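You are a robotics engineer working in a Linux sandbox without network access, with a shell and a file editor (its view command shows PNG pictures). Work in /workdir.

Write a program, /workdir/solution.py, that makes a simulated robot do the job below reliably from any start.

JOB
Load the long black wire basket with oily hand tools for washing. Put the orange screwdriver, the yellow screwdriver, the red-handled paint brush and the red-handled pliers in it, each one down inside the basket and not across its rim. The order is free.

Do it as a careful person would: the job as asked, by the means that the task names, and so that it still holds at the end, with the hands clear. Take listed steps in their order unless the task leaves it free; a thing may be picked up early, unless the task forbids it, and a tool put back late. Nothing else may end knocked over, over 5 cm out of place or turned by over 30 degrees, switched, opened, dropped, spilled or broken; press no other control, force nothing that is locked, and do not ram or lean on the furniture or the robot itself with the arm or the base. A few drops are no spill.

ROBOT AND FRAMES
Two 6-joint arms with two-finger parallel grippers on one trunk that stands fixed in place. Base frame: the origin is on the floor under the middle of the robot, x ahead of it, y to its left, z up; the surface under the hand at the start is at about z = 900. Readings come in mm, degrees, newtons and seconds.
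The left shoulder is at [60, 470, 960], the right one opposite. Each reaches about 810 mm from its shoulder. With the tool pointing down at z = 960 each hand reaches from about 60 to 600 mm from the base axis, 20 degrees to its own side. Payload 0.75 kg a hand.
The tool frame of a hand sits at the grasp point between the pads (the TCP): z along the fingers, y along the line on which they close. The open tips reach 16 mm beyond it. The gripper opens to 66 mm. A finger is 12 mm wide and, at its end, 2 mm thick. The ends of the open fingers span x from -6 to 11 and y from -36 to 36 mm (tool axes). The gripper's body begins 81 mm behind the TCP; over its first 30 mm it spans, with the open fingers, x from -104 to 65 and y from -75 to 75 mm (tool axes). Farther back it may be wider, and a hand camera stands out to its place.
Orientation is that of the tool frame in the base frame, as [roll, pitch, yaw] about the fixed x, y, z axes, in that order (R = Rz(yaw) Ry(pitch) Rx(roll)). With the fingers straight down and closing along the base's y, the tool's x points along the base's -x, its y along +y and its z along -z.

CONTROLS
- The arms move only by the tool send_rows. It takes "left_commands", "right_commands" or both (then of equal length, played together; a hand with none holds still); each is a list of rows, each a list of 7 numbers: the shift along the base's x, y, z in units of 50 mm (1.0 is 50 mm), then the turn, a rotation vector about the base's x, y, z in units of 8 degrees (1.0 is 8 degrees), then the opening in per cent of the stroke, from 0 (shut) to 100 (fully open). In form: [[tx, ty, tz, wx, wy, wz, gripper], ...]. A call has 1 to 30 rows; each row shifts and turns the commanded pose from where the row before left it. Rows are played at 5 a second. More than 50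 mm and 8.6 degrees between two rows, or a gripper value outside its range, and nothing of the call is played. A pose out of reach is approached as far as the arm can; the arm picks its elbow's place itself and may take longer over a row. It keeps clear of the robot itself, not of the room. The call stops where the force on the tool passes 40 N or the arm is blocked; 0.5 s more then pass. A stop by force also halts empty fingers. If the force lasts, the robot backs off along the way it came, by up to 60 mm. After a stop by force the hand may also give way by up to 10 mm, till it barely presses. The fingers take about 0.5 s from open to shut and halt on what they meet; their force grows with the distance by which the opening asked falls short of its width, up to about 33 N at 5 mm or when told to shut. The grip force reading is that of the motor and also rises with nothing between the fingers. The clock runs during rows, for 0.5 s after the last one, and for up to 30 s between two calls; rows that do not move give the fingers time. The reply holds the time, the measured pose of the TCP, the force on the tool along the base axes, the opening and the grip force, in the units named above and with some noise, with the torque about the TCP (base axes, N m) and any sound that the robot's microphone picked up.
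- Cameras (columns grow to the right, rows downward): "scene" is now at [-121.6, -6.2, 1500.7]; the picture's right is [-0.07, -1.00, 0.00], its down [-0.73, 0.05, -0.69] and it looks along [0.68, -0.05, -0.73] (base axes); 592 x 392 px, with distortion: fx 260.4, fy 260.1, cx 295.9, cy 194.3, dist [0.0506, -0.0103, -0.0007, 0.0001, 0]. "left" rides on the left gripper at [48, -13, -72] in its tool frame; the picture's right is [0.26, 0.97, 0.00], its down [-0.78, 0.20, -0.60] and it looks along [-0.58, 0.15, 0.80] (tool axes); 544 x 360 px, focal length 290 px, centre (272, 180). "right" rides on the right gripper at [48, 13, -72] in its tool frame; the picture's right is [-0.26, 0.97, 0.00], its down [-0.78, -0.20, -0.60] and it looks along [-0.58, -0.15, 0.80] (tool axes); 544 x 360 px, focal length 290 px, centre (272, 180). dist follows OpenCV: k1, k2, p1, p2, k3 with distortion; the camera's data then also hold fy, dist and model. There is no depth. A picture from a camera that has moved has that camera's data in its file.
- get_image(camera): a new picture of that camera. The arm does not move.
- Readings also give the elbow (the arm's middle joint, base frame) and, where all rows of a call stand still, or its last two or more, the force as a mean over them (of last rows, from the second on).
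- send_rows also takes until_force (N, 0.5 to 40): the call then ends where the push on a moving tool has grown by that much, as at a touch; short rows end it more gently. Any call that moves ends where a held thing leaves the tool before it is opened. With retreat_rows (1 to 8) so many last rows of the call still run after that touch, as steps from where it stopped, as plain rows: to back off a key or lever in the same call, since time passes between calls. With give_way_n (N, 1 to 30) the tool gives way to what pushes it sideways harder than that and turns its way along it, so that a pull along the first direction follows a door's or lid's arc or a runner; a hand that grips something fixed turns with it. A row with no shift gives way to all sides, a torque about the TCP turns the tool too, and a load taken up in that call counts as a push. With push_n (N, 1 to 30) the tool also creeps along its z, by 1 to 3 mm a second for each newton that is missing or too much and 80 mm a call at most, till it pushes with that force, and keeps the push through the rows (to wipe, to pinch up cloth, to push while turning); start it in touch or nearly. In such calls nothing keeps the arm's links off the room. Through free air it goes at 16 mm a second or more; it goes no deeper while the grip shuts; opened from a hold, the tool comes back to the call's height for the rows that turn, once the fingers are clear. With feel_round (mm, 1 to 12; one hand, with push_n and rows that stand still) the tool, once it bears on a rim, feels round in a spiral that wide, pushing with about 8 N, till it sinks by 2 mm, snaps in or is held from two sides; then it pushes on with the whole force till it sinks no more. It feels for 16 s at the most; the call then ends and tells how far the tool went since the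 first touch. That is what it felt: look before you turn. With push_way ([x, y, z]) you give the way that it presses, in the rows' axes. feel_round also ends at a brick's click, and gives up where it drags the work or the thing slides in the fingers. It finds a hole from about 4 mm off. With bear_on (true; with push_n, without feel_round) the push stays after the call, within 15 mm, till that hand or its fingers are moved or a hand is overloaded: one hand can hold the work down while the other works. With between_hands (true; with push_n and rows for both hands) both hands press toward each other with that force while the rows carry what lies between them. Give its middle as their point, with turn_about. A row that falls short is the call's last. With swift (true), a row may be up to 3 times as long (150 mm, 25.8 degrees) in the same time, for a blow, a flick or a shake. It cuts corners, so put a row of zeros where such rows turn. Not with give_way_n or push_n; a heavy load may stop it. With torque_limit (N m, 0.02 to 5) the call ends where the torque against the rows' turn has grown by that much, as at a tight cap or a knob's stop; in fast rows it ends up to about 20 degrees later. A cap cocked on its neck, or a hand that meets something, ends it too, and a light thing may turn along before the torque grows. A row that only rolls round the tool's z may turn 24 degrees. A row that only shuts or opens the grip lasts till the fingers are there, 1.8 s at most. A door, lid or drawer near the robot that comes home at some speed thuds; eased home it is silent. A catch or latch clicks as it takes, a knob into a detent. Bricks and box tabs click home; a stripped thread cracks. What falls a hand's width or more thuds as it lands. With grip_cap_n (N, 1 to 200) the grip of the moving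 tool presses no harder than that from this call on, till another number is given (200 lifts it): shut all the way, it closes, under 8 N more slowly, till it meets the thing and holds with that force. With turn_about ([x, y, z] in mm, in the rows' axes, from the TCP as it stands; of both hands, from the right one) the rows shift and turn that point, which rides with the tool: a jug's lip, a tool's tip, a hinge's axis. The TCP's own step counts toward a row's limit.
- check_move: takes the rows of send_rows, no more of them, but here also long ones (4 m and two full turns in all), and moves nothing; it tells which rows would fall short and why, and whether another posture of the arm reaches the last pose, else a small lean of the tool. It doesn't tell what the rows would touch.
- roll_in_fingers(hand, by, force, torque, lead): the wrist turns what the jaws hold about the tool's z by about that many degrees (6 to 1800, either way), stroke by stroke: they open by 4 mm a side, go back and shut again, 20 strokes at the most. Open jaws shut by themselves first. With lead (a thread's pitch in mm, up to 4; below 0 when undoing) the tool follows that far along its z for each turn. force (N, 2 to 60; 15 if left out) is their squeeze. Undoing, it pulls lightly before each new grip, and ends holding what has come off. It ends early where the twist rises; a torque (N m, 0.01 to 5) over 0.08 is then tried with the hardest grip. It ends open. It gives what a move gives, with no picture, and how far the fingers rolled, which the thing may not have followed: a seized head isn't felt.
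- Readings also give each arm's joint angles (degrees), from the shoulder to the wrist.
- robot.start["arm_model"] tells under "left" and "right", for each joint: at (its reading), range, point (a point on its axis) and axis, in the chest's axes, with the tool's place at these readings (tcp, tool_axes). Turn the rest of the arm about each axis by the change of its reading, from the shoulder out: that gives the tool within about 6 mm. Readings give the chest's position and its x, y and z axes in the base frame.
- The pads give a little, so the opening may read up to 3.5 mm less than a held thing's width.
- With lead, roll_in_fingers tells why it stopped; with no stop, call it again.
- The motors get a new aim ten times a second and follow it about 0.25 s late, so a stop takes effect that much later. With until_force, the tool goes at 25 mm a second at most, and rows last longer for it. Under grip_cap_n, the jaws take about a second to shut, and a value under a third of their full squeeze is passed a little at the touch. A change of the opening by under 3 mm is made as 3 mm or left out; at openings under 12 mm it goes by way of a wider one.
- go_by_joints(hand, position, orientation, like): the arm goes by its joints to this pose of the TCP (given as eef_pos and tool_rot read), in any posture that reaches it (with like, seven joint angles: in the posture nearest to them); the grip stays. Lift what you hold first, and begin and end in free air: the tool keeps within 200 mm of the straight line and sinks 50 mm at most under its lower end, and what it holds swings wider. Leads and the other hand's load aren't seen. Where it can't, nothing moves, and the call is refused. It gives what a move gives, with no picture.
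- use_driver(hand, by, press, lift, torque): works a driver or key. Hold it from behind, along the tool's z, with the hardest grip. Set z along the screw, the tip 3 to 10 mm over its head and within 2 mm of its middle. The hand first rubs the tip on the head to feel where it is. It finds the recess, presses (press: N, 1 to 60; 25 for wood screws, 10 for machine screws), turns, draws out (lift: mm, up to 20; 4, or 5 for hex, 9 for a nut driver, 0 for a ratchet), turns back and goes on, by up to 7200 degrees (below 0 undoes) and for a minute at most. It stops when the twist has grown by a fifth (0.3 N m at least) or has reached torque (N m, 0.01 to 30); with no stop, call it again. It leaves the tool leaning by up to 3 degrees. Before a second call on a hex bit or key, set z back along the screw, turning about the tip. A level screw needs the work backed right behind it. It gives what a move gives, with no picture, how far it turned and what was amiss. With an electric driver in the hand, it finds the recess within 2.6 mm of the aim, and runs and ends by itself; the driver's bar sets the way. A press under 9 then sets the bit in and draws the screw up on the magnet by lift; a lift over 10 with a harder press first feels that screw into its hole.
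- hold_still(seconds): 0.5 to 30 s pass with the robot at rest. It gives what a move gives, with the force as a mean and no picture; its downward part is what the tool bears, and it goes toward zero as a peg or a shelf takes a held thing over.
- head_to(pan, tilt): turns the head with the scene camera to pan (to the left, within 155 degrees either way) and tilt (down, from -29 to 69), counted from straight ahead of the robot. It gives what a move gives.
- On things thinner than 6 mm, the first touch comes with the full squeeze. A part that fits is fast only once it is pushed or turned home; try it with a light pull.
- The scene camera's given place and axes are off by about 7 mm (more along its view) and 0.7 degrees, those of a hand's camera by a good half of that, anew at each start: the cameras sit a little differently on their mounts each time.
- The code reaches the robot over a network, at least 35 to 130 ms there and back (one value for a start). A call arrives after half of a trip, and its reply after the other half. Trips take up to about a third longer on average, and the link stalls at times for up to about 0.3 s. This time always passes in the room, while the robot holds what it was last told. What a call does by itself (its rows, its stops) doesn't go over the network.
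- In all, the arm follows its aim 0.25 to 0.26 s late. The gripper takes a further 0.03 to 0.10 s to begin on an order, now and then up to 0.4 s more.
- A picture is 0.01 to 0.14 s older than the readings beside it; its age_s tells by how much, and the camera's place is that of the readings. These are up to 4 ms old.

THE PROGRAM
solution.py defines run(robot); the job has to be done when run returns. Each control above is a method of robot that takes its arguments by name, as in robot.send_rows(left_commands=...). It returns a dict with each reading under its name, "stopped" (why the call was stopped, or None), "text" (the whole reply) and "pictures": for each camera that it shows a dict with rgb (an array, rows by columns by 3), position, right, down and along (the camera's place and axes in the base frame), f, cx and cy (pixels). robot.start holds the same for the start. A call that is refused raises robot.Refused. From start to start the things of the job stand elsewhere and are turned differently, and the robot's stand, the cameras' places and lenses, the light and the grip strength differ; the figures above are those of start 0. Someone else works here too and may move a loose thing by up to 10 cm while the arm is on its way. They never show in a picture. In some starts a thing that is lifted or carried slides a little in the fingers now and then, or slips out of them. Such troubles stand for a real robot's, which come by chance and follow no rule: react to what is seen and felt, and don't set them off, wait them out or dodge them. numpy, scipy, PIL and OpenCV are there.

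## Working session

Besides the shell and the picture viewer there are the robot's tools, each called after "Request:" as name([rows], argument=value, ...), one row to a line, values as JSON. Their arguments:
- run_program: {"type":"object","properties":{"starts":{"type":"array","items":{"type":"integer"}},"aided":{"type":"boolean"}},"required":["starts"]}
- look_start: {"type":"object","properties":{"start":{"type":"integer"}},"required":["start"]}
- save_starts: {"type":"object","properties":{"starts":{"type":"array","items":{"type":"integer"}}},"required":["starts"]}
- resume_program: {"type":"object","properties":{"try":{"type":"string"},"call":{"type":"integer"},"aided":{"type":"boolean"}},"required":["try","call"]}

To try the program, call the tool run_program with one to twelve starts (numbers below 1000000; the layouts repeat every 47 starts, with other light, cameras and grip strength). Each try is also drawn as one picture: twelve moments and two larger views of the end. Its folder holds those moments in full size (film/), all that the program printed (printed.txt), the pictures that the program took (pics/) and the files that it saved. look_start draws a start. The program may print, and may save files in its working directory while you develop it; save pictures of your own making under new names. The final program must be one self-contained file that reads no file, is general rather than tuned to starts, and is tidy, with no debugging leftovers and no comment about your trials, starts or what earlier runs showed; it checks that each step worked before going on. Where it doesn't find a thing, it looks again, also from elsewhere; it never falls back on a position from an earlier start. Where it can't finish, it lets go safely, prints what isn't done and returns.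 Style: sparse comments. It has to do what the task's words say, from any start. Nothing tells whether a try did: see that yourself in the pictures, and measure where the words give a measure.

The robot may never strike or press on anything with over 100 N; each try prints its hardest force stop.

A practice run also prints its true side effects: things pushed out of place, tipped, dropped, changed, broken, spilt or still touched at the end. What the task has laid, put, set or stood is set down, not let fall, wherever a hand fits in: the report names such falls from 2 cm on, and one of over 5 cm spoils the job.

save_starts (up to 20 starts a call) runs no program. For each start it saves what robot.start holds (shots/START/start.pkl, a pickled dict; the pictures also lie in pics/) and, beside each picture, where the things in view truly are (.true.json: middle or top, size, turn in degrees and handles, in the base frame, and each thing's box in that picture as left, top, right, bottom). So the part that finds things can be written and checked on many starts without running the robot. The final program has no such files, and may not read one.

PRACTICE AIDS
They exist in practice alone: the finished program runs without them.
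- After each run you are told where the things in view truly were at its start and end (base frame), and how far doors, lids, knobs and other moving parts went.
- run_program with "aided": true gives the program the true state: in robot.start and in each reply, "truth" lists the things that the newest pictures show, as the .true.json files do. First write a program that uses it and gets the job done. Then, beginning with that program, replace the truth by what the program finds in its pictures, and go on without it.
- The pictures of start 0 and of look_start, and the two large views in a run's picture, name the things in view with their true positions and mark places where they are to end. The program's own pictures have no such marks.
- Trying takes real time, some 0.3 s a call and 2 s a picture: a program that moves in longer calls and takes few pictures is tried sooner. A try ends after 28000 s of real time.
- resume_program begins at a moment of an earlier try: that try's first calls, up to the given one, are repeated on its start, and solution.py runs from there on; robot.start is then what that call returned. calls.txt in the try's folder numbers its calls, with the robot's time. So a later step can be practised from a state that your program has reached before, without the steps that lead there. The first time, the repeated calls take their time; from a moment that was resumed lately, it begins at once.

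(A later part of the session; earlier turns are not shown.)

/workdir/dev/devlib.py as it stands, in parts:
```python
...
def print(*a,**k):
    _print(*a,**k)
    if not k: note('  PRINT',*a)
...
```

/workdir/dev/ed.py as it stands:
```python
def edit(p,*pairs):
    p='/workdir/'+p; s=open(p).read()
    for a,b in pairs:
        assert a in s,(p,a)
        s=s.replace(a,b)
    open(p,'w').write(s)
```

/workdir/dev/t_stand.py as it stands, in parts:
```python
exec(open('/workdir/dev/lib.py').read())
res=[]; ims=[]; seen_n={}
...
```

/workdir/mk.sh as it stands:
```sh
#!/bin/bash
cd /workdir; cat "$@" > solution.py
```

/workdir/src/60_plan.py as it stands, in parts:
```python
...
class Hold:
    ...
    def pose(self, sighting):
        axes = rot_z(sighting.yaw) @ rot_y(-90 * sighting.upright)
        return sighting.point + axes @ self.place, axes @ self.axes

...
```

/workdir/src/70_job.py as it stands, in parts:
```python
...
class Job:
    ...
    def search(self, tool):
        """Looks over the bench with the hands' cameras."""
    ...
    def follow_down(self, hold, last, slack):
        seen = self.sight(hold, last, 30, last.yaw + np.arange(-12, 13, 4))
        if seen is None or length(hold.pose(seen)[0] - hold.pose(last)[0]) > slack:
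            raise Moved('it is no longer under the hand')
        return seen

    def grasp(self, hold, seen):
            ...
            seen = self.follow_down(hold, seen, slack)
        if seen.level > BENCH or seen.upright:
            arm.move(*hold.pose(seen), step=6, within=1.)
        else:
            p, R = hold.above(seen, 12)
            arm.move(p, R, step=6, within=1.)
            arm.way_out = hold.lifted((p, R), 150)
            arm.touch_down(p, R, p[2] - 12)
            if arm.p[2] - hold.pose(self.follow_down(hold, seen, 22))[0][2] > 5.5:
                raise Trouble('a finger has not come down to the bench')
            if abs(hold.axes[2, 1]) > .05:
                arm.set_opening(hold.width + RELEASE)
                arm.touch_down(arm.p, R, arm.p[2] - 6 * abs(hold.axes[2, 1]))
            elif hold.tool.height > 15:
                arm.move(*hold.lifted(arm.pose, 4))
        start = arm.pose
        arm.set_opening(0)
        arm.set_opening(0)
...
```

```bash
cd /workdir; for s in 50 59; do echo == $s; grep -n -B8 -A2 -e 'not come down' runs/027_start$s/notes.txt | cut -c1-260; done
```

```text
== 50
50-139  207s locate S([ 254. -298.  912.] -98 seen 1.00 m 0.65 f 0.48 st 0 sc 0.79) yellow screwdriver T([258.0, -339.0, 913.0] yaw -96 tilt 2 z [898.0, 929.0])
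51-139  207s plan_pick H(right yel t22 l0 -) S([ 254. -298.  912.] -98 seen 1.00 m 0.65 f 0.48 st 0 sc 0.79)
52-143  215s sight S([ 263. -282.  913.] -94 seen 0.81 m 0.81 f 0.64 st 0 sc 1.17) 
53-147  219s sight S([ 263. -286.  913.] -94 seen 0.77 m 0.85 f 0.68 st 0 sc 1.35) 
54-149  221s sight S([ 260. -292.  910.] -94 seen 0.74 m 0.93 f 0.70 st 0 sc 1.43) 
55-153  224s sight S([ 259. -293.  909.] -94 seen 0.71 m 0.92 f 0.67 st 0 sc 1.41) 
56-166  234s touch_down - p[ 260. -293.  917.] op 41.0 g0 F[-0.8, 1.5, 7.2] exp 916
57-167  234s sight S([ 257. -306.  902.] -95 seen 0.83 m 0.99 f 0.58 st 4 sc 1.35) 
58:  PRINT yellow screwdriver: a finger has not come down to the bench
59-170  242s locate S([ 254. -298.  912.] -98 seen 1.00 m 0.64 f 0.48 st 0 sc 0.78) yellow screwdriver T([258.0, -339.0, 913.0] yaw -96 tilt 2 z [898.0, 929.0])
60-170  242s plan_pick H(right yel t-22 l0 +) S([ 254. -298.  912.] -98 seen 1.00 m 0.64 f 0.48 st 0 sc 0.78)
== 59
27- 82  129s locate S([344. 368. 909.] 119 seen 1.00 m 0.75 f 0.60 st 0 sc 1.18) paint brush T([325.0, 400.0, 908.0] yaw 120 tilt 0 z [900.0, 917.0])
28- 82  129s plan_pick H(left pai t-0 l0 -) S([344. 368. 909.] 119 seen 1.00 m 0.75 f 0.60 st 0 sc 1.18)
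29- 86  138s sight S([338. 371. 914.] 124 seen 1.00 m 0.96 f 0.88 st 2 sc 1.65) 
30- 91  143s sight S([340. 373. 911.] 124 seen 0.69 m 0.97 f 0.76 st 0 sc 1.44) 
31- 94  145s sight S([342. 372. 910.] 124 seen 0.63 m 0.97 f 0.68 st 0 sc 1.31) 
32- 96  147s sight S([342. 372. 909.] 124 seen 0.66 m 0.95 f 0.73 st 0 sc 1.33) 
33-109  157s touch_down - p[338. 378. 916.] op 44.5 g1 F[-8.0, -0.5, 5.9] exp 917
34-110  157s sight S([339. 377. 903.] 122 seen 0.76 m 0.98 f 0.73 st 3 sc 1.31) 
35:  PRINT paint brush: a finger has not come down to the bench
36-113  164s locate S([344. 368. 909.] 119 seen 1.00 m 0.76 f 0.60 st 0 sc 1.17) paint brush T([325.0, 400.0, 908.0] yaw 120 tilt 0 z [900.0, 917.0])
37-113  164s plan_pick H(left pai t-0 l0 +) S([344. 368. 909.] 119 seen 1.00 m 0.76 f 0.60 st 0 sc 1.17)
```

```bash
cd /workdir; grep -B4 'not come down' runs/*/notes.txt | grep -v '^--' | cut -c1-200; echo; grep -h touch_down runs/02[567]*/notes.txt | python3 -c "
import sys,re,numpy as np
d=[]
for l in sys.stdin:
    m=re.search(r'p\[\s*(-?\d+)\.\s+(-?\d+)\.\s+(\d+)\.\].*exp (\d+)',l)
    if m: d.append(int(m[3])-int(m[4]))
print(np.unique(d,return_counts=True))"
```

```text
runs/026_start55/notes.txt-157  253s sight S([ 378. -411.  915.] 90 seen 0.66 m 0.96 f 0.66 st 1 sc 1.41) 
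runs/026_start55/notes.txt-160  256s sight S([ 378. -409.  913.] 90 seen 0.66 m 0.96 f 0.69 st 0 sc 1.44) 
runs/026_start55/notes.txt-169  264s touch_down - p[ 377. -409.  918.] op 40.0 g0 F[1.4, -1.5, 10.2] exp 920
runs/026_start55/notes.txt-170  264s sight S([ 379. -395.  903.] 90 seen 0.76 m 0.95 f 0.62 st 7 sc 1.36) 
runs/026_start55/notes.txt:  PRINT yellow screwdriver: a finger has not come down to the bench
runs/027_start50/notes.txt-149  221s sight S([ 260. -292.  910.] -94 seen 0.74 m 0.93 f 0.70 st 0 sc 1.43) 
runs/027_start50/notes.txt-153  224s sight S([ 259. -293.  909.] -94 seen 0.71 m 0.92 f 0.67 st 0 sc 1.41) 
runs/027_start50/notes.txt-166  234s touch_down - p[ 260. -293.  917.] op 41.0 g0 F[-0.8, 1.5, 7.2] exp 916
runs/027_start50/notes.txt-167  234s sight S([ 257. -306.  902.] -95 seen 0.83 m 0.99 f 0.58 st 4 sc 1.35) 
runs/027_start50/notes.txt:  PRINT yellow screwdriver: a finger has not come down to the bench
runs/027_start59/notes.txt- 94  145s sight S([342. 372. 910.] 124 seen 0.63 m 0.97 f 0.68 st 0 sc 1.31) 
runs/027_start59/notes.txt- 96  147s sight S([342. 372. 909.] 124 seen 0.66 m 0.95 f 0.73 st 0 sc 1.33) 
runs/027_start59/notes.txt-109  157s touch_down - p[338. 378. 916.] op 44.5 g1 F[-8.0, -0.5, 5.9] exp 917
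runs/027_start59/notes.txt-110  157s sight S([339. 377. 903.] 122 seen 0.76 m 0.98 f 0.73 st 3 sc 1.31) 
runs/027_start59/notes.txt:  PRINT paint brush: a finger has not come down to the bench

(array([-11,  -9,  -8,  -7,  -6,  -5,  -4,  -3,  -2,  -1,   0,   1,   2,
         3,   5]), array([ 1,  1,  2,  1,  1,  5,  7, 13, 12, 21, 25, 16,  6,  6,  3]))
```

```bash
cd /workdir; python3 - <<'E'
import sys; sys.path.insert(0,'/workdir/dev')
from ed import edit
edit('src/70_job.py',("""            if arm.p[2] - hold.pose(self.follow_down(hold, seen, 22))[0][2] > 5.5:
""","""            if all(arm.p[2] - hold.pose(s)[0][2] > 5.5 for s in (seen, self.follow_down(hold, seen, 22))):
"""))
E
./mk.sh src/*.py dev/devlib.py
```

```text
(no output)
```

Request:
run_program(starts=[63,64,65,66,67,68,69,70,71,73,74,75], aided=true)

```text
start 63: the program ran to its end; ended at 425 s after 309 calls; force stops 0; side effects: none; picture: runs/028_start63/film.png
truly, at the start (base frame, mm): orange screwdriver middle [299.0, -21.0, 920.0], turned -114.0 degrees; mesh basket top [445.0, -80.0, 905.0], turned -90.0 degrees; yellow screwdriver middle [328.0, -391.0, 913.0], turned -97.0 degrees; paint brush middle [360.0, 288.0, 908.0], turned -13.0 degrees; ring pliers middle [477.0, -502.0, 906.0], turned -4.0 degrees; hex key middle [404.0, -434.0, 902.0], turned -175.0 degrees; mesh basket middle [445.0, -80.0, 972.0], turned -90.0 degrees; funnel middle [580.0, 240.0, 962.0], turned -90.0 degrees
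truly, at the end (base frame, mm): orange screwdriver middle [410.0, -65.0, 920.0], turned 93.0 degrees; mesh basket top [445.0, -80.0, 905.0], turned -90.0 degrees; yellow screwdriver middle [481.0, -151.0, 923.0], turned -89.0 degrees; paint brush middle [459.0, -93.0, 912.0], turned 93.0 degrees; ring pliers middle [449.0, -115.0, 927.0], turned -8.0 degrees; shift solenoid middle [472.0, -660.0, 1011.0], turned -158.0 degrees; shift solenoid middle [486.0, -692.0, 1011.0], turned -158.0 degrees; valve body middle [454.0, -775.0, 1010.0], turned -158.0 degrees; shift solenoid middle [496.0, -720.0, 1011.0], turned -158.0 degrees; clutch drum middle [421.0, -759.0, 940.0], turned -90.0 degrees; hex key middle [404.0, -434.0, 902.0], turned -175.0 degrees; shift solenoid middle [506.0, -751.0, 1011.0], turned -158.0 degrees; shift solenoid middle [518.0, -782.0, 1011.0], turned -158.0 degrees; shift solenoid middle [536.0, -839.0, 1011.0], turned -158.0 degrees
truly, parts that move: pliers handle turns from 0 (shut) to 24 (open) degrees: -0 at the start, -0 to 14.8 on the way, 14.8 at the end; test key slides from 0 (shut) to 2 (open) mm: -0 at the start, -0 to -0 on the way, -0 at the end; tester on key slides from 0 (shut) to 2 (open) mm: -0 at the start, -0 to -0 on the way, -0 at the end
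yellow screwdriver: stopped in row 6 (right hand): the held thing left the tool; the commanded pose is now the measured one
All four tools are in the basket.

start 64: the program ran to its end; ended at 396 s after 295 calls; force stops 0; side effects: none; picture: runs/028_start64/film.png
truly, at the start (base frame, mm): orange screwdriver middle [285.0, 12.0, 920.0], turned 102.0 degrees; mesh basket top [421.0, -62.0, 905.0], turned -91.0 degrees; yellow screwdriver middle [285.0, -368.0, 913.0], turned 76.0 degrees; paint brush middle [362.0, 343.0, 908.0], turned 179.0 degrees; ring pliers middle [543.0, -509.0, 906.0], turned 48.0 degrees; hex key middle [404.0, -434.0, 902.0], turned -175.0 degrees; mesh basket middle [421.0, -62.0, 972.0], turned -91.0 degrees; funnel middle [580.0, 240.0, 962.0], turned -90.0 degrees
truly, at the end (base frame, mm): orange screwdriver middle [426.0, -65.0, 921.0], turned -102.0 degrees; yellow screwdriver middle [387.0, -135.0, 917.0], turned 91.0 degrees; paint brush middle [412.0, -105.0, 929.0], turned 97.0 degrees; ring pliers middle [398.0, -80.0, 948.0], turned -7.0 degrees; shift solenoid middle [472.0, -660.0, 1011.0], turned -158.0 degrees; shift solenoid middle [486.0, -692.0, 1011.0], turned -158.0 degrees; valve body middle [454.0, -775.0, 1010.0], turned -158.0 degrees; shift solenoid middle [496.0, -720.0, 1011.0], turned -158.0 degrees; clutch drum middle [421.0, -759.0, 940.0], turned -90.0 degrees; hex key middle [404.0, -434.0, 902.0], turned -175.0 degrees; shift solenoid middle [506.0, -751.0, 1011.0], turned -158.0 degrees; shift solenoid middle [518.0, -782.0, 1011.0], turned -158.0 degrees; shift solenoid middle [536.0, -839.0, 1011.0], turned -158.0 degrees
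truly, parts that move: pliers handle turns from 0 (shut) to 24 (open) degrees: -0 at the start, -0 to 6 on the way, 6 at the end; test key slides from 0 (shut) to 2 (open) mm: -0 at the start, -0 to -0 on the way, -0 at the end; tester on key slides from 0 (shut) to 2 (open) mm: -0 at the start, -0 to -0 on the way, -0 at the end; bath heat key slides from 0 (shut) to 2 (open) mm: -0 at the start, -0 to -0 on the way, -0 at the end; bath start key slides from 0 (shut) to 2 (open) mm: -0 at the start, -0 to -0 on the way, -0 at the end; pump hub bush slides from 0 (shut) to 15 (open) mm: 0 at the start, 0 to 0 on the way, 0 at the end
All four tools are in the basket.

start 65: the program ran to its end; ended at 452 s after 307 calls; force stops 0; side effects: none; picture: runs/028_start65/film.png
truly, at the start (base frame, mm): orange screwdriver middle [384.0, 29.0, 920.0], turned -65.0 degrees; mesh basket top [545.0, 20.0, 905.0], turned -90.0 degrees; yellow screwdriver middle [432.0, -245.0, 913.0], turned -68.0 degrees; paint brush middle [435.0, 451.0, 908.0], turned -95.0 degrees; ring pliers middle [653.0, -372.0, 906.0], turned 58.0 degrees; shift solenoid middle [572.0, -560.0, 1011.0], turned -158.0 degrees; shift solenoid middle [586.0, -592.0, 1011.0], turned -158.0 degrees; clutch drum middle [521.0, -659.0, 940.0], turned -90.0 degrees; shift solenoid middle [596.0, -620.0, 1011.0], turned -158.0 degrees; valve body middle [554.0, -675.0, 1010.0], turned -158.0 degrees; shift solenoid middle [606.0, -651.0, 1011.0], turned -158.0 degrees; shift solenoid middle [618.0, -682.0, 1011.0], turned -158.0 degrees
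truly, at the end (base frame, mm): orange screwdriver middle [525.0, 56.0, 920.0], turned -88.0 degrees; mesh basket top [545.0, 20.0, 905.0], turned -90.0 degrees; yellow screwdriver middle [585.0, -26.0, 911.0], turned 83.0 degrees; paint brush middle [555.0, 2.0, 918.0], turned 85.0 degrees; ring pliers middle [564.0, -43.0, 929.0], turned 170.0 degrees; clutch drum middle [521.0, -659.0, 940.0], turned -90.0 degrees; valve body middle [554.0, -675.0, 1010.0], turned -158.0 degrees; shift solenoid middle [572.0, -560.0, 1011.0], turned -158.0 degrees; shift solenoid middle [586.0, -592.0, 1011.0], turned -158.0 degrees; shift solenoid middle [596.0, -620.0, 1011.0], turned -158.0 degrees
truly, parts that move: test key slides from 0 (shut) to 2 (open) mm: -0 at the start, -0 to -0 on the way, -0 at the end; pliers handle turns from 0 (shut) to 24 (open) degrees: -0 at the start, -0 to 10.6 on the way, 5 at the end; tester on key slides from 0 (shut) to 2 (open) mm: -0 at the start, -0 to -0 on the way, -0 at the end; probe arm turns from -9 (shut) to 106 (open) degrees: 106 at the start, 106 to 106 on the way, 106 at the end; pump hub bush slides from 0 (shut) to 15 (open) mm: 0 at the start, 0 to 0 on the way, 0 at the end
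yellow screwdriver: it is no longer under the hand
All four tools are in the basket.

start 66: the program ran to its end; ended at 504 s after 352 calls; force stops 0; side effects: none; picture: runs/028_start66/film.png
truly, at the start (base frame, mm): orange screwdriver middle [360.0, -99.0, 920.0], turned -90.0 degrees; mesh basket top [475.0, -124.0, 905.0], turned 86.0 degrees; yellow screwdriver middle [356.0, -427.0, 913.0], turned -99.0 degrees; paint brush middle [427.0, 281.0, 908.0], turned 64.0 degrees; ring pliers middle [536.0, -484.0, 906.0], turned 20.0 degrees; mesh basket middle [475.0, -124.0, 972.0], turned 86.0 degrees; hex key middle [454.0, -484.0, 902.0], turned -175.0 degrees
truly, at the end (base frame, mm): orange screwdriver middle [471.0, -134.0, 917.0], turned 94.0 degrees; mesh basket top [475.0, -124.0, 905.0], turned 86.0 degrees; yellow screwdriver middle [475.0, -124.0, 942.0], turned 78.0 degrees; paint brush middle [514.0, -98.0, 930.0], turned -95.0 degrees; ring pliers middle [453.0, -72.0, 920.0], turned -9.0 degrees; shift solenoid middle [522.0, -710.0, 1011.0], turned -158.0 degrees; hex key middle [454.0, -484.0, 902.0], turned -175.0 degrees; shift solenoid middle [536.0, -742.0, 1011.0], turned -158.0 degrees; clutch drum middle [471.0, -809.0, 940.0], turned -90.0 degrees; valve body middle [504.0, -825.0, 1010.0], turned -158.0 degrees; shift solenoid middle [546.0, -770.0, 1011.0], turned -158.0 degrees
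truly, parts that move: pliers handle turns from 0 (shut) to 24 (open) degrees: -0 at the start, -0 to 1 on the way, 1 at the end; bath start key slides from 0 (shut) to 2 (open) mm: -0 at the start, -0 to -0 on the way, -0 at the end; bath heat key slides from 0 (shut) to 2 (open) mm: -0 at the start, -0 to -0 on the way, -0 at the end; pump hub bush slides from 0 (shut) to 15 (open) mm: 0 at the start, 0 to 0 on the way, 0 at the end; tester on key slides from 0 (shut) to 2 (open) mm: -0 at the start, -0 to -0 on the way, -0 at the end; test key slides from 0 (shut) to 2 (open) mm: -0 at the start, -0 to -0 on the way, -0 at the end; sun gear bush slides from 0 (shut) to 15 (open) mm: 0 at the start, 0 to 0 on the way, 0 at the end
paint brush: stopped in row 11 (left hand): the held thing left the tool; the commanded pose is now the measured one
yellow screwdriver: it is no longer under the hand
All four tools are in the basket.

start 67: the program ran to its end; ended at 376 s after 253 calls; force stops 0; side effects: none; picture: runs/028_start67/film.png
truly, at the start (base frame, mm): orange screwdriver middle [281.0, -73.0, 920.0], turned -91.0 degrees; mesh basket top [445.0, -130.0, 905.0], turned -90.0 degrees; yellow screwdriver middle [293.0, -424.0, 913.0], turned -53.0 degrees; paint brush middle [397.0, 263.0, 908.0], turned -65.0 degrees; ring pliers middle [540.0, -539.0, 906.0], turned -102.0 degrees; hex key middle [404.0, -484.0, 902.0], turned -175.0 degrees; shift solenoid middle [472.0, -710.0, 1011.0], turned -158.0 degrees; pliers handle middle [518.0, -584.0, 906.0], turned to -0.0 degrees (shut 0.0, open 24.0); shift solenoid middle [486.0, -742.0, 1011.0], turned -158.0 degrees; shift solenoid middle [496.0, -770.0, 1011.0], turned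 -158.0 degrees; shift solenoid middle [506.0, -801.0, 1011.0], turned -158.0 degrees; mesh basket middle [445.0, -130.0, 972.0], turned -90.0 degrees; clutch drum middle [421.0, -809.0, 940.0], turned -90.0 degrees; valve body middle [454.0, -825.0, 1010.0], turned -158.0 degrees; pump hub bush middle [600.0, 690.0, 945.0], slid to 0.0 (shut 0.0, open 15.0); valve body bolt middle [651.0, -390.0, 904.0], turned 131.0 degrees
truly, at the end (base frame, mm): orange screwdriver middle [442.0, -131.0, 924.0], turned 91.0 degrees; mesh basket top [445.0, -130.0, 905.0], turned -90.0 degrees; yellow screwdriver middle [472.0, -156.0, 914.0], turned 92.0 degrees; paint brush middle [473.0, -63.0, 928.0], turned -86.0 degrees; ring pliers middle [434.0, -177.0, 942.0], turned 144.0 degrees; shift solenoid middle [472.0, -710.0, 1011.0], turned -158.0 degrees; hex key middle [404.0, -484.0, 902.0], turned -175.0 degrees; shift solenoid middle [486.0, -742.0, 1011.0], turned -158.0 degrees; shift solenoid middle [496.0, -770.0, 1011.0], turned -158.0 degrees; valve body middle [454.0, -825.0, 1010.0], turned -158.0 degrees; clutch drum middle [421.0, -809.0, 940.0], turned -90.0 degrees; shift solenoid middle [506.0, -801.0, 1011.0], turned -158.0 degrees; shift solenoid middle [518.0, -832.0, 1011.0], turned -158.0 degrees
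truly, parts that move: pliers handle turns from 0 (shut) to 24 (open) degrees: -0 at the start, -0 to 0.2 on the way, 0.2 at the end; pump hub bush slides from 0 (shut) to 15 (open) mm: 0 at the start, 0 to 0 on the way, 0 at the end; tester on key slides from 0 (shut) to 2 (open) mm: -0 at the start, -0 to -0 on the way, -0 at the end; test key slides from 0 (shut) to 2 (open) mm: -0 at the start, -0 to -0 on the way, -0 at the end; bath start key slides from 0 (shut) to 2 (open) mm: -0 at the start, -0 to -0 on the way, -0 at the end; bath heat key slides from 0 (shut) to 2 (open) mm: -0 at the start, -0 to -0 on the way, -0 at the end; sun gear bush slides from 0 (shut) to 15 (open) mm: 0 at the start, 0 to 0 on the way, 0 at the end
All four tools are in the basket.

start 68: the program ran to its end; ended at 441 s after 313 calls; force stops 0; side effects: none; picture: runs/028_start68/film.png
truly, at the start (base frame, mm): orange screwdriver middle [298.0, -24.0, 920.0], turned 76.0 degrees; mesh basket top [445.0, -80.0, 905.0], turned -90.0 degrees; yellow screwdriver middle [301.0, -352.0, 913.0], turned 90.0 degrees; paint brush middle [393.0, 244.0, 908.0], turned -163.0 degrees; ring pliers middle [633.0, -513.0, 906.0], turned 8.0 degrees; hex key middle [404.0, -434.0, 902.0], turned -175.0 degrees; mesh basket middle [445.0, -80.0, 972.0], turned -90.0 degrees; funnel middle [580.0, 240.0, 962.0], turned -90.0 degrees
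truly, at the end (base frame, mm): orange screwdriver middle [481.0, -112.0, 917.0], turned 83.0 degrees; mesh basket top [445.0, -79.0, 905.0], turned -90.0 degrees; yellow screwdriver middle [449.0, -128.0, 930.0], turned 83.0 degrees; paint brush middle [438.0, -77.0, 912.0], turned 82.0 degrees; ring pliers middle [479.0, -12.0, 934.0], turned 18.0 degrees; shift solenoid middle [472.0, -660.0, 1011.0], turned -158.0 degrees; shift solenoid middle [486.0, -692.0, 1011.0], turned -158.0 degrees; valve body middle [454.0, -775.0, 1010.0], turned -158.0 degrees; shift solenoid middle [496.0, -720.0, 1011.0], turned -158.0 degrees; clutch drum middle [421.0, -759.0, 940.0], turned -90.0 degrees; hex key middle [404.0, -434.0, 902.0], turned -175.0 degrees; shift solenoid middle [506.0, -751.0, 1011.0], turned -158.0 degrees; shift solenoid middle [518.0, -782.0, 1011.0], turned -158.0 degrees; shift solenoid middle [536.0, -839.0, 1011.0], turned -158.0 degrees
truly, parts that move: pliers handle turns from 0 (shut) to 24 (open) degrees: -0 at the start, -0 to 6 on the way, 4.1 at the end; tester on key slides from 0 (shut) to 2 (open) mm: -0 at the start, -0 to -0 on the way, -0 at the end; test key slides from 0 (shut) to 2 (open) mm: -0 at the start, -0 to -0 on the way, -0 at the end; bath heat key slides from 0 (shut) to 2 (open) mm: -0 at the start, -0 to -0 on the way, -0 at the end; bath start key slides from 0 (shut) to 2 (open) mm: -0 at the start, -0 to -0 on the way, -0 at the end; pump hub bush slides from 0 (shut) to 15 (open) mm: 0 at the start, 0 to 0 on the way, 0 at the end
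orange screwdriver: stopped in row 9 (right hand): the held thing left the tool; the commanded pose is now the measured one
All four tools are in the basket.

start 69: the program ran to its end; ended at 534 s after 384 calls; force stops 0; side effects: none; picture: runs/028_start69/film.png
truly, at the start (base frame, mm): orange screwdriver middle [289.0, -61.0, 920.0], turned -109.0 degrees; mesh basket top [445.0, -80.0, 905.0], turned -90.0 degrees; yellow screwdriver middle [273.0, -344.0, 913.0], turned -107.0 degrees; paint brush middle [368.0, 255.0, 908.0], turned 40.0 degrees; ring pliers middle [575.0, -349.0, 906.0], turned 180.0 degrees; hex key middle [404.0, -434.0, 902.0], turned -175.0 degrees; shift solenoid middle [472.0, -660.0, 1011.0], turned -158.0 degrees; shift solenoid middle [486.0, -692.0, 1011.0], turned -158.0 degrees; shift solenoid middle [496.0, -720.0, 1011.0], turned -158.0 degrees; pliers handle middle [527.0, -336.0, 906.0], turned to -0.0 degrees (shut 0.0, open 24.0); shift solenoid middle [506.0, -751.0, 1011.0], turned -158.0 degrees; valve body middle [454.0, -775.0, 1010.0], turned -158.0 degrees; clutch drum middle [421.0, -759.0, 940.0], turned -90.0 degrees; shift solenoid middle [518.0, -782.0, 1011.0], turned -158.0 degrees; funnel middle [580.0, 240.0, 962.0], turned -90.0 degrees
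truly, at the end (base frame, mm): orange screwdriver middle [478.0, -78.0, 920.0], turned 81.0 degrees; mesh basket top [445.0, -80.0, 905.0], turned -90.0 degrees; yellow screwdriver middle [443.0, -96.0, 923.0], turned -106.0 degrees; paint brush middle [422.0, -77.0, 912.0], turned 84.0 degrees; ring pliers middle [461.0, -96.0, 936.0], turned -23.0 degrees; shift solenoid middle [472.0, -660.0, 1011.0], turned -158.0 degrees; shift solenoid middle [486.0, -692.0, 1011.0], turned -158.0 degrees; valve body middle [454.0, -775.0, 1010.0], turned -158.0 degrees; shift solenoid middle [496.0, -720.0, 1011.0], turned -158.0 degrees; clutch drum middle [421.0, -759.0, 940.0], turned -90.0 degrees; shift solenoid middle [506.0, -751.0, 1011.0], turned -158.0 degrees; shift solenoid middle [518.0, -782.0, 1011.0], turned -158.0 degrees; shift solenoid middle [536.0, -838.0, 1011.0], turned -158.0 degrees
truly, parts that move: pliers handle turns from 0 (shut) to 24 (open) degrees: -0 at the start, -0 to 13.9 on the way, 13.9 at the end; tester on key slides from 0 (shut) to 2 (open) mm: -0 at the start, -0 to -0 on the way, -0 at the end; bath heat key slides from 0 (shut) to 2 (open) mm: -0 at the start, -0 to -0 on the way, -0 at the end; test key slides from 0 (shut) to 2 (open) mm: -0 at the start, -0 to -0 on the way, -0 at the end; pump hub bush slides from 0 (shut) to 15 (open) mm: 0 at the start, 0 to 0 on the way, 0 at the end
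paint brush: it is no longer under the hand
pliers: stopped in row 7 (right hand): the held thing left the tool; the commanded pose is now the measured one
pliers: a finger has not come down to the bench
All four tools are in the basket.

start 70: the program ran to its end; ended at 477 s after 345 calls; force stops 0; side effects: mesh basket was pushed out of place; picture: runs/028_start70/film.png
truly, at the start (base frame, mm): orange screwdriver middle [313.0, -87.0, 920.0], turned 86.0 degrees; yellow screwdriver middle [350.0, -427.0, 913.0], turned -88.0 degrees; paint brush middle [294.0, 283.0, 908.0], turned -119.0 degrees; ring pliers middle [590.0, -532.0, 906.0], turned 117.0 degrees; mesh basket middle [445.0, -130.0, 972.0], turned -90.0 degrees; hex key middle [404.0, -484.0, 902.0], turned -175.0 degrees; pump hub bush middle [600.0, 690.0, 945.0], slid to 0.0 (shut 0.0, open 15.0); pump hub middle [600.0, 690.0, 920.0], turned -90.0 degrees; funnel middle [580.0, 190.0, 962.0], turned -90.0 degrees
truly, at the end (base frame, mm): orange screwdriver middle [460.0, -192.0, 924.0], turned 84.0 degrees; paint brush middle [454.0, -258.0, 943.0], turned 84.0 degrees; ring pliers middle [446.0, -215.0, 957.0], turned -19.0 degrees; shift solenoid middle [472.0, -710.0, 1011.0], turned -158.0 degrees; hex key middle [404.0, -484.0, 902.0], turned -175.0 degrees; shift solenoid middle [486.0, -742.0, 1011.0], turned -158.0 degrees; shift solenoid middle [496.0, -770.0, 1011.0], turned -158.0 degrees; valve body middle [454.0, -825.0, 1010.0], turned -158.0 degrees; clutch drum middle [421.0, -809.0, 940.0], turned -90.0 degrees; shift solenoid middle [506.0, -801.0, 1011.0], turned -158.0 degrees; shift solenoid middle [518.0, -832.0, 1011.0],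 turned -158.0 degrees
truly, parts that move: pump hub bush slides from 0 (shut) to 15 (open) mm: 0 at the start, 0 to 0 on the way, 0 at the end; pliers handle turns from 0 (shut) to 24 (open) degrees: -0 at the start, -0 to 3.9 on the way, 3.9 at the end; bath start key slides from 0 (shut) to 2 (open) mm: -0 at the start, -0 to -0 on the way, -0 at the end; bath heat key slides from 0 (shut) to 2 (open) mm: -0 at the start, -0 to -0 on the way, -0 at the end; tester on key slides from 0 (shut) to 2 (open) mm: -0 at the start, -0 to -0 on the way, -0 at the end; test key slides from 0 (shut) to 2 (open) mm: -0 at the start, -0 to -0 on the way, -0 at the end
paint brush: the bench was not felt
All four tools are in the basket.

start 71: the program ran to its end; ended at 536 s after 333 calls; force stops 0; side effects: none; picture: runs/028_start71/film.png
truly, at the start (base frame, mm): orange screwdriver middle [349.0, 19.0, 920.0], turned 87.0 degrees; mesh basket top [495.0, -30.0, 905.0], turned -90.0 degrees; yellow screwdriver middle [382.0, -316.0, 913.0], turned 87.0 degrees; paint brush middle [374.0, 288.0, 908.0], turned -151.0 degrees; ring pliers middle [663.0, -451.0, 906.0], turned -154.0 degrees; shift solenoid middle [522.0, -610.0, 1011.0], turned -158.0 degrees; hex key middle [454.0, -384.0, 902.0], turned -175.0 degrees; shift solenoid middle [536.0, -642.0, 1011.0], turned -158.0 degrees; shift solenoid middle [546.0, -670.0, 1011.0], turned -158.0 degrees; clutch drum middle [471.0, -709.0, 940.0], turned -90.0 degrees; valve body middle [504.0, -725.0, 1010.0], turned -158.0 degrees; pliers handle middle [614.0, -460.0, 906.0], turned to -0.0 degrees (shut 0.0, open 24.0); funnel middle [630.0, 290.0, 962.0], turned -90.0 degrees
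truly, at the end (base frame, mm): orange screwdriver middle [485.0, -64.0, 917.0], turned 96.0 degrees; mesh basket top [495.0, -30.0, 905.0], turned -90.0 degrees; yellow screwdriver middle [537.0, -88.0, 931.0], turned 85.0 degrees; paint brush middle [513.0, -15.0, 912.0], turned 97.0 degrees; ring pliers middle [500.0, -29.0, 929.0], turned -173.0 degrees; shift solenoid middle [522.0, -610.0, 1011.0], turned -158.0 degrees; valve body middle [504.0, -725.0, 1010.0], turned -158.0 degrees; clutch drum middle [471.0, -709.0, 940.0], turned -90.0 degrees; shift solenoid middle [536.0, -642.0, 1011.0], turned -158.0 degrees; shift solenoid middle [546.0, -670.0, 1011.0], turned -158.0 degrees; shift solenoid middle [556.0, -701.0, 1011.0], turned -158.0 degrees; shift solenoid middle [568.0, -732.0, 1011.0], turned -158.0 degrees
truly, parts that move: pliers handle turns from 0 (shut) to 24 (open) degrees: -0 at the start, -0 to 10.9 on the way, 10.9 at the end; tester on key slides from 0 (shut) to 2 (open) mm: -0 at the start, -0 to -0 on the way, -0 at the end; test key slides from 0 (shut) to 2 (open) mm: -0 at the start, -0 to -0 on the way, -0 at the end
yellow screwdriver: it is no longer under the hand
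pliers: it was not seen from above
All four tools are in the basket.

start 73: the program ran to its end; ended at 661 s after 496 calls; force stops 0; side effects: none; picture: runs/028_start73/film.png
truly, at the start (base frame, mm): orange screwdriver middle [290.0, -40.0, 920.0], turned 100.0 degrees; yellow screwdriver middle [280.0, -350.0, 913.0], turned 107.0 degrees; paint brush middle [315.0, 283.0, 908.0], turned 107.0 degrees; ring pliers middle [595.0, -458.0, 906.0], turned -86.0 degrees; mesh basket middle [436.0, -129.0, 972.0], turned -90.0 degrees; hex key middle [404.0, -434.0, 902.0], turned -175.0 degrees; funnel middle [580.0, 240.0, 962.0], turned -90.0 degrees
truly, at the end (base frame, mm): orange screwdriver middle [402.0, -137.0, 915.0], turned 94.0 degrees; mesh basket top [436.0, -130.0, 905.0], turned -90.0 degrees; yellow screwdriver middle [474.0, -121.0, 913.0], turned 89.0 degrees; paint brush middle [439.0, -120.0, 912.0], turned 94.0 degrees; ring pliers middle [459.0, -179.0, 932.0], turned 176.0 degrees; shift solenoid middle [472.0, -660.0, 1011.0], turned -158.0 degrees; shift solenoid middle [486.0, -692.0, 1011.0], turned -158.0 degrees; valve body middle [454.0, -775.0, 1010.0], turned -158.0 degrees; shift solenoid middle [496.0, -720.0, 1011.0], turned -158.0 degrees; clutch drum middle [421.0, -759.0, 940.0], turned -90.0 degrees; hex key middle [404.0, -434.0, 902.0], turned -175.0 degrees; shift solenoid middle [506.0, -751.0, 1011.0], turned -158.0 degrees; shift solenoid middle [518.0, -782.0, 1011.0], turned -158.0 degrees; shift solenoid middle [536.0, -839.0, 1011.0], turned -158.0 degrees
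truly, parts that move: pliers handle turns from 0 (shut) to 24 (open) degrees: -0 at the start, -0 to 15.8 on the way, 15.8 at the end; tester on key slides from 0 (shut) to 2 (open) mm: -0 at the start, -0 to -0 on the way, -0 at the end; test key slides from 0 (shut) to 2 (open) mm: -0 at the start, -0 to -0 on the way, -0 at the end; pump hub bush slides from 0 (shut) to 15 (open) mm: 0 at the start, 0 to 0 on the way, 0 at the end
yellow screwdriver: it is no longer under the hand
yellow screwdriver: it is no longer under the hand
yellow screwdriver: it is no longer under the hand
yellow screwdriver: it is no longer under the hand
yellow screwdriver: it is no longer under the hand
pliers: stopped in row 8 (right hand): the held thing left the tool; the commanded pose is now the measured one
All four tools are in the basket.

start 74: the program ran to its end; ended at 494 s after 328 calls; force stops 0; side effects: none; picture: runs/028_start74/film.png
truly, at the start (base frame, mm): orange screwdriver middle [333.0, 46.0, 920.0], turned -86.0 degrees; mesh basket top [472.0, -46.0, 905.0], turned -89.0 degrees; yellow screwdriver middle [307.0, -452.0, 913.0], turned -89.0 degrees; paint brush middle [367.0, 252.0, 908.0], turned 179.0 degrees; ring pliers middle [600.0, -461.0, 906.0], turned 87.0 degrees; hex key middle [454.0, -434.0, 902.0], turned -175.0 degrees; shift solenoid middle [522.0, -660.0, 1011.0], turned -158.0 degrees; shift solenoid middle [546.0, -720.0, 1011.0], turned -158.0 degrees; clutch drum middle [471.0, -759.0, 940.0], turned -90.0 degrees; pliers handle middle [616.0, -414.0, 906.0], turned to -0.0 degrees (shut 0.0, open 24.0); valve body middle [504.0, -775.0, 1010.0], turned -158.0 degrees; shift solenoid middle [556.0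, -751.0, 1011.0], turned -158.0 degrees; shift solenoid middle [568.0, -782.0, 1011.0], turned -158.0 degrees
truly, at the end (base frame, mm): orange screwdriver middle [497.0, -95.0, 924.0], turned -81.0 degrees; mesh basket top [472.0, -47.0, 905.0], turned -89.0 degrees; yellow screwdriver middle [488.0, -102.0, 933.0], turned 87.0 degrees; paint brush middle [450.0, -45.0, 924.0], turned 92.0 degrees; ring pliers middle [476.0, -124.0, 957.0], turned 114.0 degrees; shift solenoid middle [522.0, -660.0, 1011.0], turned -158.0 degrees; shift solenoid middle [536.0, -692.0, 1011.0], turned -158.0 degrees; clutch drum middle [471.0, -759.0, 940.0], turned -90.0 degrees; valve body middle [504.0, -775.0, 1010.0], turned -158.0 degrees; hex key middle [454.0, -434.0, 902.0], turned -174.0 degrees; shift solenoid middle [546.0, -720.0, 1011.0], turned -158.0 degrees; shift solenoid middle [556.0, -751.0, 1011.0], turned -158.0 degrees; shift solenoid middle [568.0, -782.0, 1011.0], turned -158.0 degrees
truly, parts that move: pliers handle turns from 0 (shut) to 24 (open) degrees: -0 at the start, -0 to 10.2 on the way, 10.2 at the end; tester on key slides from 0 (shut) to 2 (open) mm: -0 at the start, -0 to -0 on the way, -0 at the end; test key slides from 0 (shut) to 2 (open) mm: -0 at the start, -0 to -0 on the way, -0 at the end; bath start key slides from 0 (shut) to 2 (open) mm: -0 at the start, -0 to -0 on the way, -0 at the end; bath heat key slides from 0 (shut) to 2 (open) mm: -0 at the start, -0 to -0 on the way, -0 at the end; pump hub bush slides from 0 (shut) to 15 (open) mm: 0 at the start, 0 to 0 on the way, 0 at the end
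yellow screwdriver: it is no longer under the hand
pliers: stopped in row 10 (right hand): the held thing left the tool; the commanded pose is now the measured one
All four tools are in the basket.

start 75: the program ran to its end; ended at 464 s after 312 calls; force stops 0; side effects: none; picture: runs/028_start75/film.png
truly, at the start (base frame, mm): orange screwdriver middle [313.0, -72.0, 920.0], turned -81.0 degrees; yellow screwdriver middle [329.0, -372.0, 913.0], turned -111.0 degrees; paint brush middle [405.0, 234.0, 908.0], turned 53.0 degrees; ring pliers middle [628.0, -518.0, 906.0], turned -171.0 degrees; hex key middle [454.0, -484.0, 902.0], turned -175.0 degrees; shift solenoid middle [522.0, -710.0, 1011.0], turned -158.0 degrees; pliers handle middle [578.0, -512.0, 906.0], turned to -0.0 degrees (shut 0.0, open 24.0); shift solenoid middle [536.0, -742.0, 1011.0], turned -158.0 degrees; mesh basket middle [463.0, -176.0, 972.0], turned -92.0 degrees; clutch drum middle [471.0, -809.0, 940.0], turned -90.0 degrees; valve body middle [504.0, -825.0, 1010.0], turned -158.0 degrees
truly, at the end (base frame, mm): orange screwdriver middle [446.0, -194.0, 921.0], turned 99.0 degrees; yellow screwdriver middle [425.0, -156.0, 911.0], turned 90.0 degrees; paint brush middle [474.0, -108.0, 920.0], turned -84.0 degrees; ring pliers middle [447.0, -200.0, 943.0], turned -14.0 degrees; shift solenoid middle [522.0, -710.0, 1011.0], turned -158.0 degrees; hex key middle [454.0, -484.0, 902.0], turned -175.0 degrees; shift solenoid middle [536.0, -742.0, 1011.0], turned -158.0 degrees; clutch drum middle [471.0, -809.0, 940.0], turned -90.0 degrees; shift solenoid middle [546.0, -770.0, 1011.0], turned -158.0 degrees; valve body middle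 [504.0, -825.0, 1010.0], turned -158.0 degrees; shift solenoid middle [556.0, -801.0, 1011.0], turned -158.0 degrees
truly, parts that move: pliers handle turns from 0 (shut) to 24 (open) degrees: -0 at the start, -0 to 3.9 on the way, 3.9 at the end; bath start key slides from 0 (shut) to 2 (open) mm: -0 at the start, -0 to -0 on the way, -0 at the end; bath heat key slides from 0 (shut) to 2 (open) mm: -0 at the start, -0 to -0 on the way, -0 at the end; pump hub bush slides from 0 (shut) to 15 (open) mm: 0 at the start, 0 to 0 on the way, 0 at the end; tester on key slides from 0 (shut) to 2 (open) mm: -0 at the start, -0 to -0 on the way, -0 at the end
paint brush: the basket is out of reach with this hold
All four tools are in the basket.
```

```bash
cd /workdir; cat runs/028_start70/notes.txt | cut -c1-230 | head -75
```

```text
  3 BASKET B([ 451. -125.] -0.2 0.69) None
  6   15s fit_to_basket [ 5.2 -1.9 -6.4  2.1  1.1 -0.7] [196.6 202.2 134.1 193.4  96.2  58.2   0.   41.3] 
  6   15s inspect  B([ 451. -125.] -0.2 0.69) offset [0. 0. 0.] contents [4, 0, 0, 0]
 11   34s fit_to_basket [2.2 8.  2.4 1.  2.1 1.2] [130.1 140.6  84.6  68.5  62.4  72.2  56.2  21.9] 
 11   34s inspect  B([ 446. -123.] -0.2 0.69) offset [ 5.2 -1.9  0. ] contents [0, 0, 0, 0]
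 14   47s locate S([ 309. -176.  917.] -87 seen 1.00 m 0.41 f 0.36 st 0 sc 0.44) orange screwdriver T([313.0, -87.0, 920.0] yaw 86 tilt 3 z [896.0, 944.0])
 14   47s plan_pick H(right ora t-22 l-15 +) S([ 309. -176.  917.] -87 seen 1.00 m 0.41 f 0.36 st 0 sc 0.44)
 18   57s sight S([ 315. -116.  917.] 88 seen 1.00 m 0.81 f 0.86 st 0 sc 1.68) 
 18   57s plan_pick H(right ora t22 l-15 -) S([ 309. -115.  916.] 88 seen 1.00 m 0.81 f 0.86 st 0 sc 1.68)
 22   64s sight S([ 313. -124.  921.] 87 seen 0.81 m 0.91 f 0.78 st 1 sc 1.62) 
 28   70s sight S([ 309. -131.  928.] 87 seen 0.61 m 0.94 f 0.68 st 3 sc 1.44) 
 32   73s sight S([ 306. -134.  930.] 87 seen 0.59 m 0.93 f 0.71 st 1 sc 1.47) 
 34   74s sight S([ 305. -137.  930.] 87 seen 0.61 m 0.91 f 0.75 st 0 sc 1.49) 
 48   85s touch_down - p[ 308. -132.  925.] op 52.0 g0 F[-7.1, -9.7, -2.1] exp 938
 49   85s sight S([ 305. -138.  924.] 88 seen 0.61 m 0.82 f 0.68 st 2 sc 1.27) 
 54   90s touch_down - p[ 311. -127.  924.] op 40.0 g0 F[-7.0, -11.0, -1.2] exp 924
 57   94s grasp S([ 305. -137.  930.] 87 seen 0.61 m 0.91 f 0.75 st 0 sc 1.49) p[ 270. -123. 1082.] op 31.2 g33 F[2.5, 0.3, -9.8]
 58   94s check_hold  H(right ora t22 l-15 -) m 0.81 op 31.2 p[ 270. -123. 1082.] T([274.0, -84.0, 1077.0] yaw 86 tilt 6 z [1053.0, 1102.0])
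 61   98s check_hold  H(right ora t22 l-15 -) m 0.68 op 31.2 p[ 444. -330. 1159.] T([444.0, -298.0, 1134.0] yaw 90 tilt 28 z [1057.0, 1210.0])
 61   98s fit_to_basket [-3.1  1.6 -4.8  1.9  0.3 -0.9] [ 24.8 126.    0.   47.8  18.6   0.    0.   48.1] 
 67  102s check_hold  H(right ora t22 l-15 -) m 0.67 op 31.2 p[ 445. -326. 1164.] T([444.0, -294.0, 1139.0] yaw 91 tilt 28 z [1063.0, 1215.0])
 67  102s fit_to_basket [-2.   1.5 -5.8  1.9  1.2 -1.3] [ 40.  125.5  31.5  56.5  19.    0.    0.   48.5] 
 73  107s check_hold  H(right ora t22 l-15 -) m 0.65 op 31.2 p[ 446. -250. 1105.] T([445.0, -217.0, 1081.0] yaw 91 tilt 27 z [1006.0, 1156.0])
 73  107s fit_to_basket [-1.3 -2.  -6.4  2.3  1.6 -1.6] [101.1 126.4  98.8  51.3   0.    0.    0.   52.9] 
 85  124s put_in - D(c138 [ 443. -331. 1161.]->[ 444. -163. 1021.] z[  1.  -1. -10.]) T([447.0, -112.0, 924.0] yaw 89 tilt 3 z [900.0, 948.0])
 90  137s fit_to_basket [-2.5 -4.  -3.9  1.9  0.7 -0.7] [200.6 193.9 147.  185.1 102.9  56.9  82.8  40.8] 
 90  137s inspect  B([ 446. -127.] -0.1 0.69) offset [6.3 2.  0. ] contents [4380, 973, 0, 1018]
 90  137s on_rim - 
 90  137s locate - orange screwdriver T([447.0, -112.0, 924.0] yaw 89 tilt 3 z [900.0, 948.0])
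 92  144s locate S([309. 325. 909.] -119 seen 1.00 m 0.92 f 0.85 st 0 sc 1.57) paint brush T([294.0, 283.0, 908.0] yaw -119 tilt 0 z [900.0, 917.0])
 92  144s plan_pick H(left pai t-33 l0 +) S([309. 325. 909.] -119 seen 1.00 m 0.92 f 0.85 st 0 sc 1.57)
 96  154s sight S([318. 315. 910.] -120 seen 0.97 m 0.95 f 0.85 st 0 sc 1.42) 
101  159s sight S([316. 315. 910.] -120 seen 0.88 m 0.99 f 0.83 st 1 sc 1.51) 
103  160s sight S([315. 315. 911.] -120 seen 0.82 m 1.00 f 0.81 st 0 sc 1.49) 
105  162s sight S([314. 315. 909.] -120 seen 0.86 m 1.00 f 0.84 st 1 sc 1.54) 
117  172s touch_down - p[315. 316. 914.] op 42.8 g0 F[1.7, 4.4, 11.4] exp 916
118  172s sight S([313. 315. 906.] -120 seen 0.75 m 1.00 f 0.76 st 0 sc 1.40) 
121  177s grasp S([314. 315. 909.] -120 seen 0.86 m 1.00 f 0.84 st 1 sc 1.54) p[ 316.  317. 1072.] op 22.8 g29 F[1.1, -1.9, -8.2]
122  177s check_hold  H(left pai t-47 l0 +) m 0.79 op 22.8 p[ 316.  317. 1072.] T([297.0, 285.0, 1055.0] yaw -120 tilt 28 z [996.0, 1113.0])
124 BASKET B([ 456. -210.] -4.5 0.67) None
125  181s check_hold  H(left pai t-47 l0 +) m 0.92 op 22.4 p[ 452.   79. 1137.] T([462.0, 46.0, 1109.0] yaw -69 tilt 62 z [1017.0, 1200.0])
125  181s plan_relay S([279. 118. 909.] -90 seen 0.00 m 0.00 f 0.00 st 0 sc 0.00) 
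  PRINT paint brush: the bench was not felt
150  219s locate S([276.  91. 909.] -89 seen 1.00 m 0.85 f 0.77 st 0 sc 1.42) paint brush T([281.0, 47.0, 908.0] yaw -89 tilt 0 z [900.0, 917.0])
150  219s plan_pick H(right pai t-22 l0 -) S([276.  91. 909.] -89 seen 1.00 m 0.85 f 0.77 st 0 sc 1.42)
155  235s sight S([285.  84. 909.] -87 seen 0.91 m 0.88 f 0.81 st 0 sc 1.45) 
161  242s sight S([283.  83. 905.] -87 seen 0.74 m 0.94 f 0.66 st 1 sc 1.25) 
165  245s sight S([281.  82. 905.] -86 seen 0.70 m 0.98 f 0.64 st 0 sc 1.30) 
168  247s sight S([280.  81. 904.] -86 seen 0.73 m 0.97 f 0.68 st 0 sc 1.40) 
178  255s touch_down - p[284.  70. 917.] op 43.6 g0 F[-4.1, -10.2, 2.1] exp 911
179  255s sight S([279.  81. 904.] -86 seen 0.74 m 0.98 f 0.70 st 0 sc 1.40) 
182  260s grasp S([280.  81. 904.] -86 seen 0.73 m 0.97 f 0.68 st 0 sc 1.40) p[ 281.   65. 1072.] op 26.4 g34 F[-11.3, -24.8, -13.2]
183  260s check_hold  H(right pai t-22 l0 -) m 0.95 op 26.4 p[ 281.   65. 1072.] T([280.0, 42.0, 1064.0] yaw -90 tilt 0 z [1055.0, 1072.0])
187  269s check_hold  H(right pai t-22 l0 -) m 1.00 op 26.4 p[ 451. -284. 1116.] T([451.0, -262.0, 1117.0] yaw 82 tilt 24 z [1064.0, 1170.0])
187  269s fit_to_basket [-3.5 -3.7 -4.3  0.4  0.6 -1.4] [107.8 132.8   0.    0.    0.    0.    0.    0. ] 
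191  271s check_hold  H(right pai t-22 l0 -) m 1.00 op 26.4 p[ 454. -280. 1116.] T([454.0, -257.0, 1116.0] yaw 83 tilt 21 z [1068.0, 1164.0])
191  271s fit_to_basket [-2.  -3.9 -4.4 -0.4  1.8 -1.5] [112.5  95.1  64.1   0.    0.    0.    0.    0. ] 
195  273s check_hold  H(right pai t-22 l0 -) m 0.97 op 26.4 p[ 452. -279. 1067.] T([453.0, -257.0, 1068.0] yaw 84 tilt 22 z [1018.0, 1117.0])
195  273s fit_to_basket [-1.8 -3.9 -3.5  0.5  2.  -2. ] [114.2 180.2 103.2   0.    0.    0.    0.    0. ] 
207  287s put_in - D(c146 [ 450. -284. 1111.]->[ 450. -284. 1004.] z[ -0.  -0. -10.]) T([458.0, -259.0, 943.0] yaw 88 tilt 1 z [934.0, 953.0])
212  300s fit_to_basket [-6.5 -0.8  1.4  1.7  0.7 -1.7] [216.1 235.5   0.  173.6  83.1  60.1   0.   47. ] 
212  300s inspect  B([ 459. -211.] -3.9 0.67) offset [6.3 2.  0. ] contents [1062, 5503, 0, 5749]
212  300s on_rim - 
212  300s locate - paint brush T([458.0, -259.0, 943.0] yaw 88 tilt 1 z [934.0, 953.0])
214  306s locate S([ 345. -385.  912.] -86 seen 1.00 m 0.71 f 0.69 st 0 sc 1.17) yellow screwdriver T([350.0, -427.0, 913.0] yaw -88 tilt 2 z [898.0, 929.0])
214  306s plan_pick H(right yel t-33 l15 -) S([ 345. -385.  912.] -86 seen 1.00 m 0.71 f 0.69 st 0 sc 1.17)
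218  312s sight S([ 343. -397.  911.] -87 seen 1.00 m 0.84 f 0.72 st 1 sc 1.49) 
222  316s sight S([ 342. -394.  912.] -86 seen 0.70 m 0.99 f 0.65 st 0 sc 1.49) 
227  320s sight S([ 342. -392.  911.] -86 seen 0.64 m 1.00 f 0.62 st 0 sc 1.41) 
229  322s sight S([ 343. -390.  910.] -86 seen 0.69 m 1.00 f 0.64 st 0 sc 1.55) 
239  330s touch_down - p[ 341. -398.  917.] op 43.6 g3 F[-1.0, -5.4, 12.8] exp 920
240  330s sight S([ 344. -390.  908.] -86 seen 0.73 m 1.00 f 0.63 st 0 sc 1.54) 
245  335s touch_down - p[ 341. -398.  916.] op 32.0 g2 F[1.8, -5.8, 14.3] exp 915
248  339s grasp S([ 343. -390.  910.] -86 seen 0.69 m 1.00 f 0.64 st 0 sc 1.55) p[ 299. -403. 1073.] op 16.0 g33 F[1.5, 1.7, -10.1]
249  339s check_hold  H(right yel t-33 l15 -) m 1.00 op 16.0 p[ 299. -403. 1073.] T([303.0, -432.0, 1071.0] yaw -86 tilt 16 z [1057.0, 1086.0])
```

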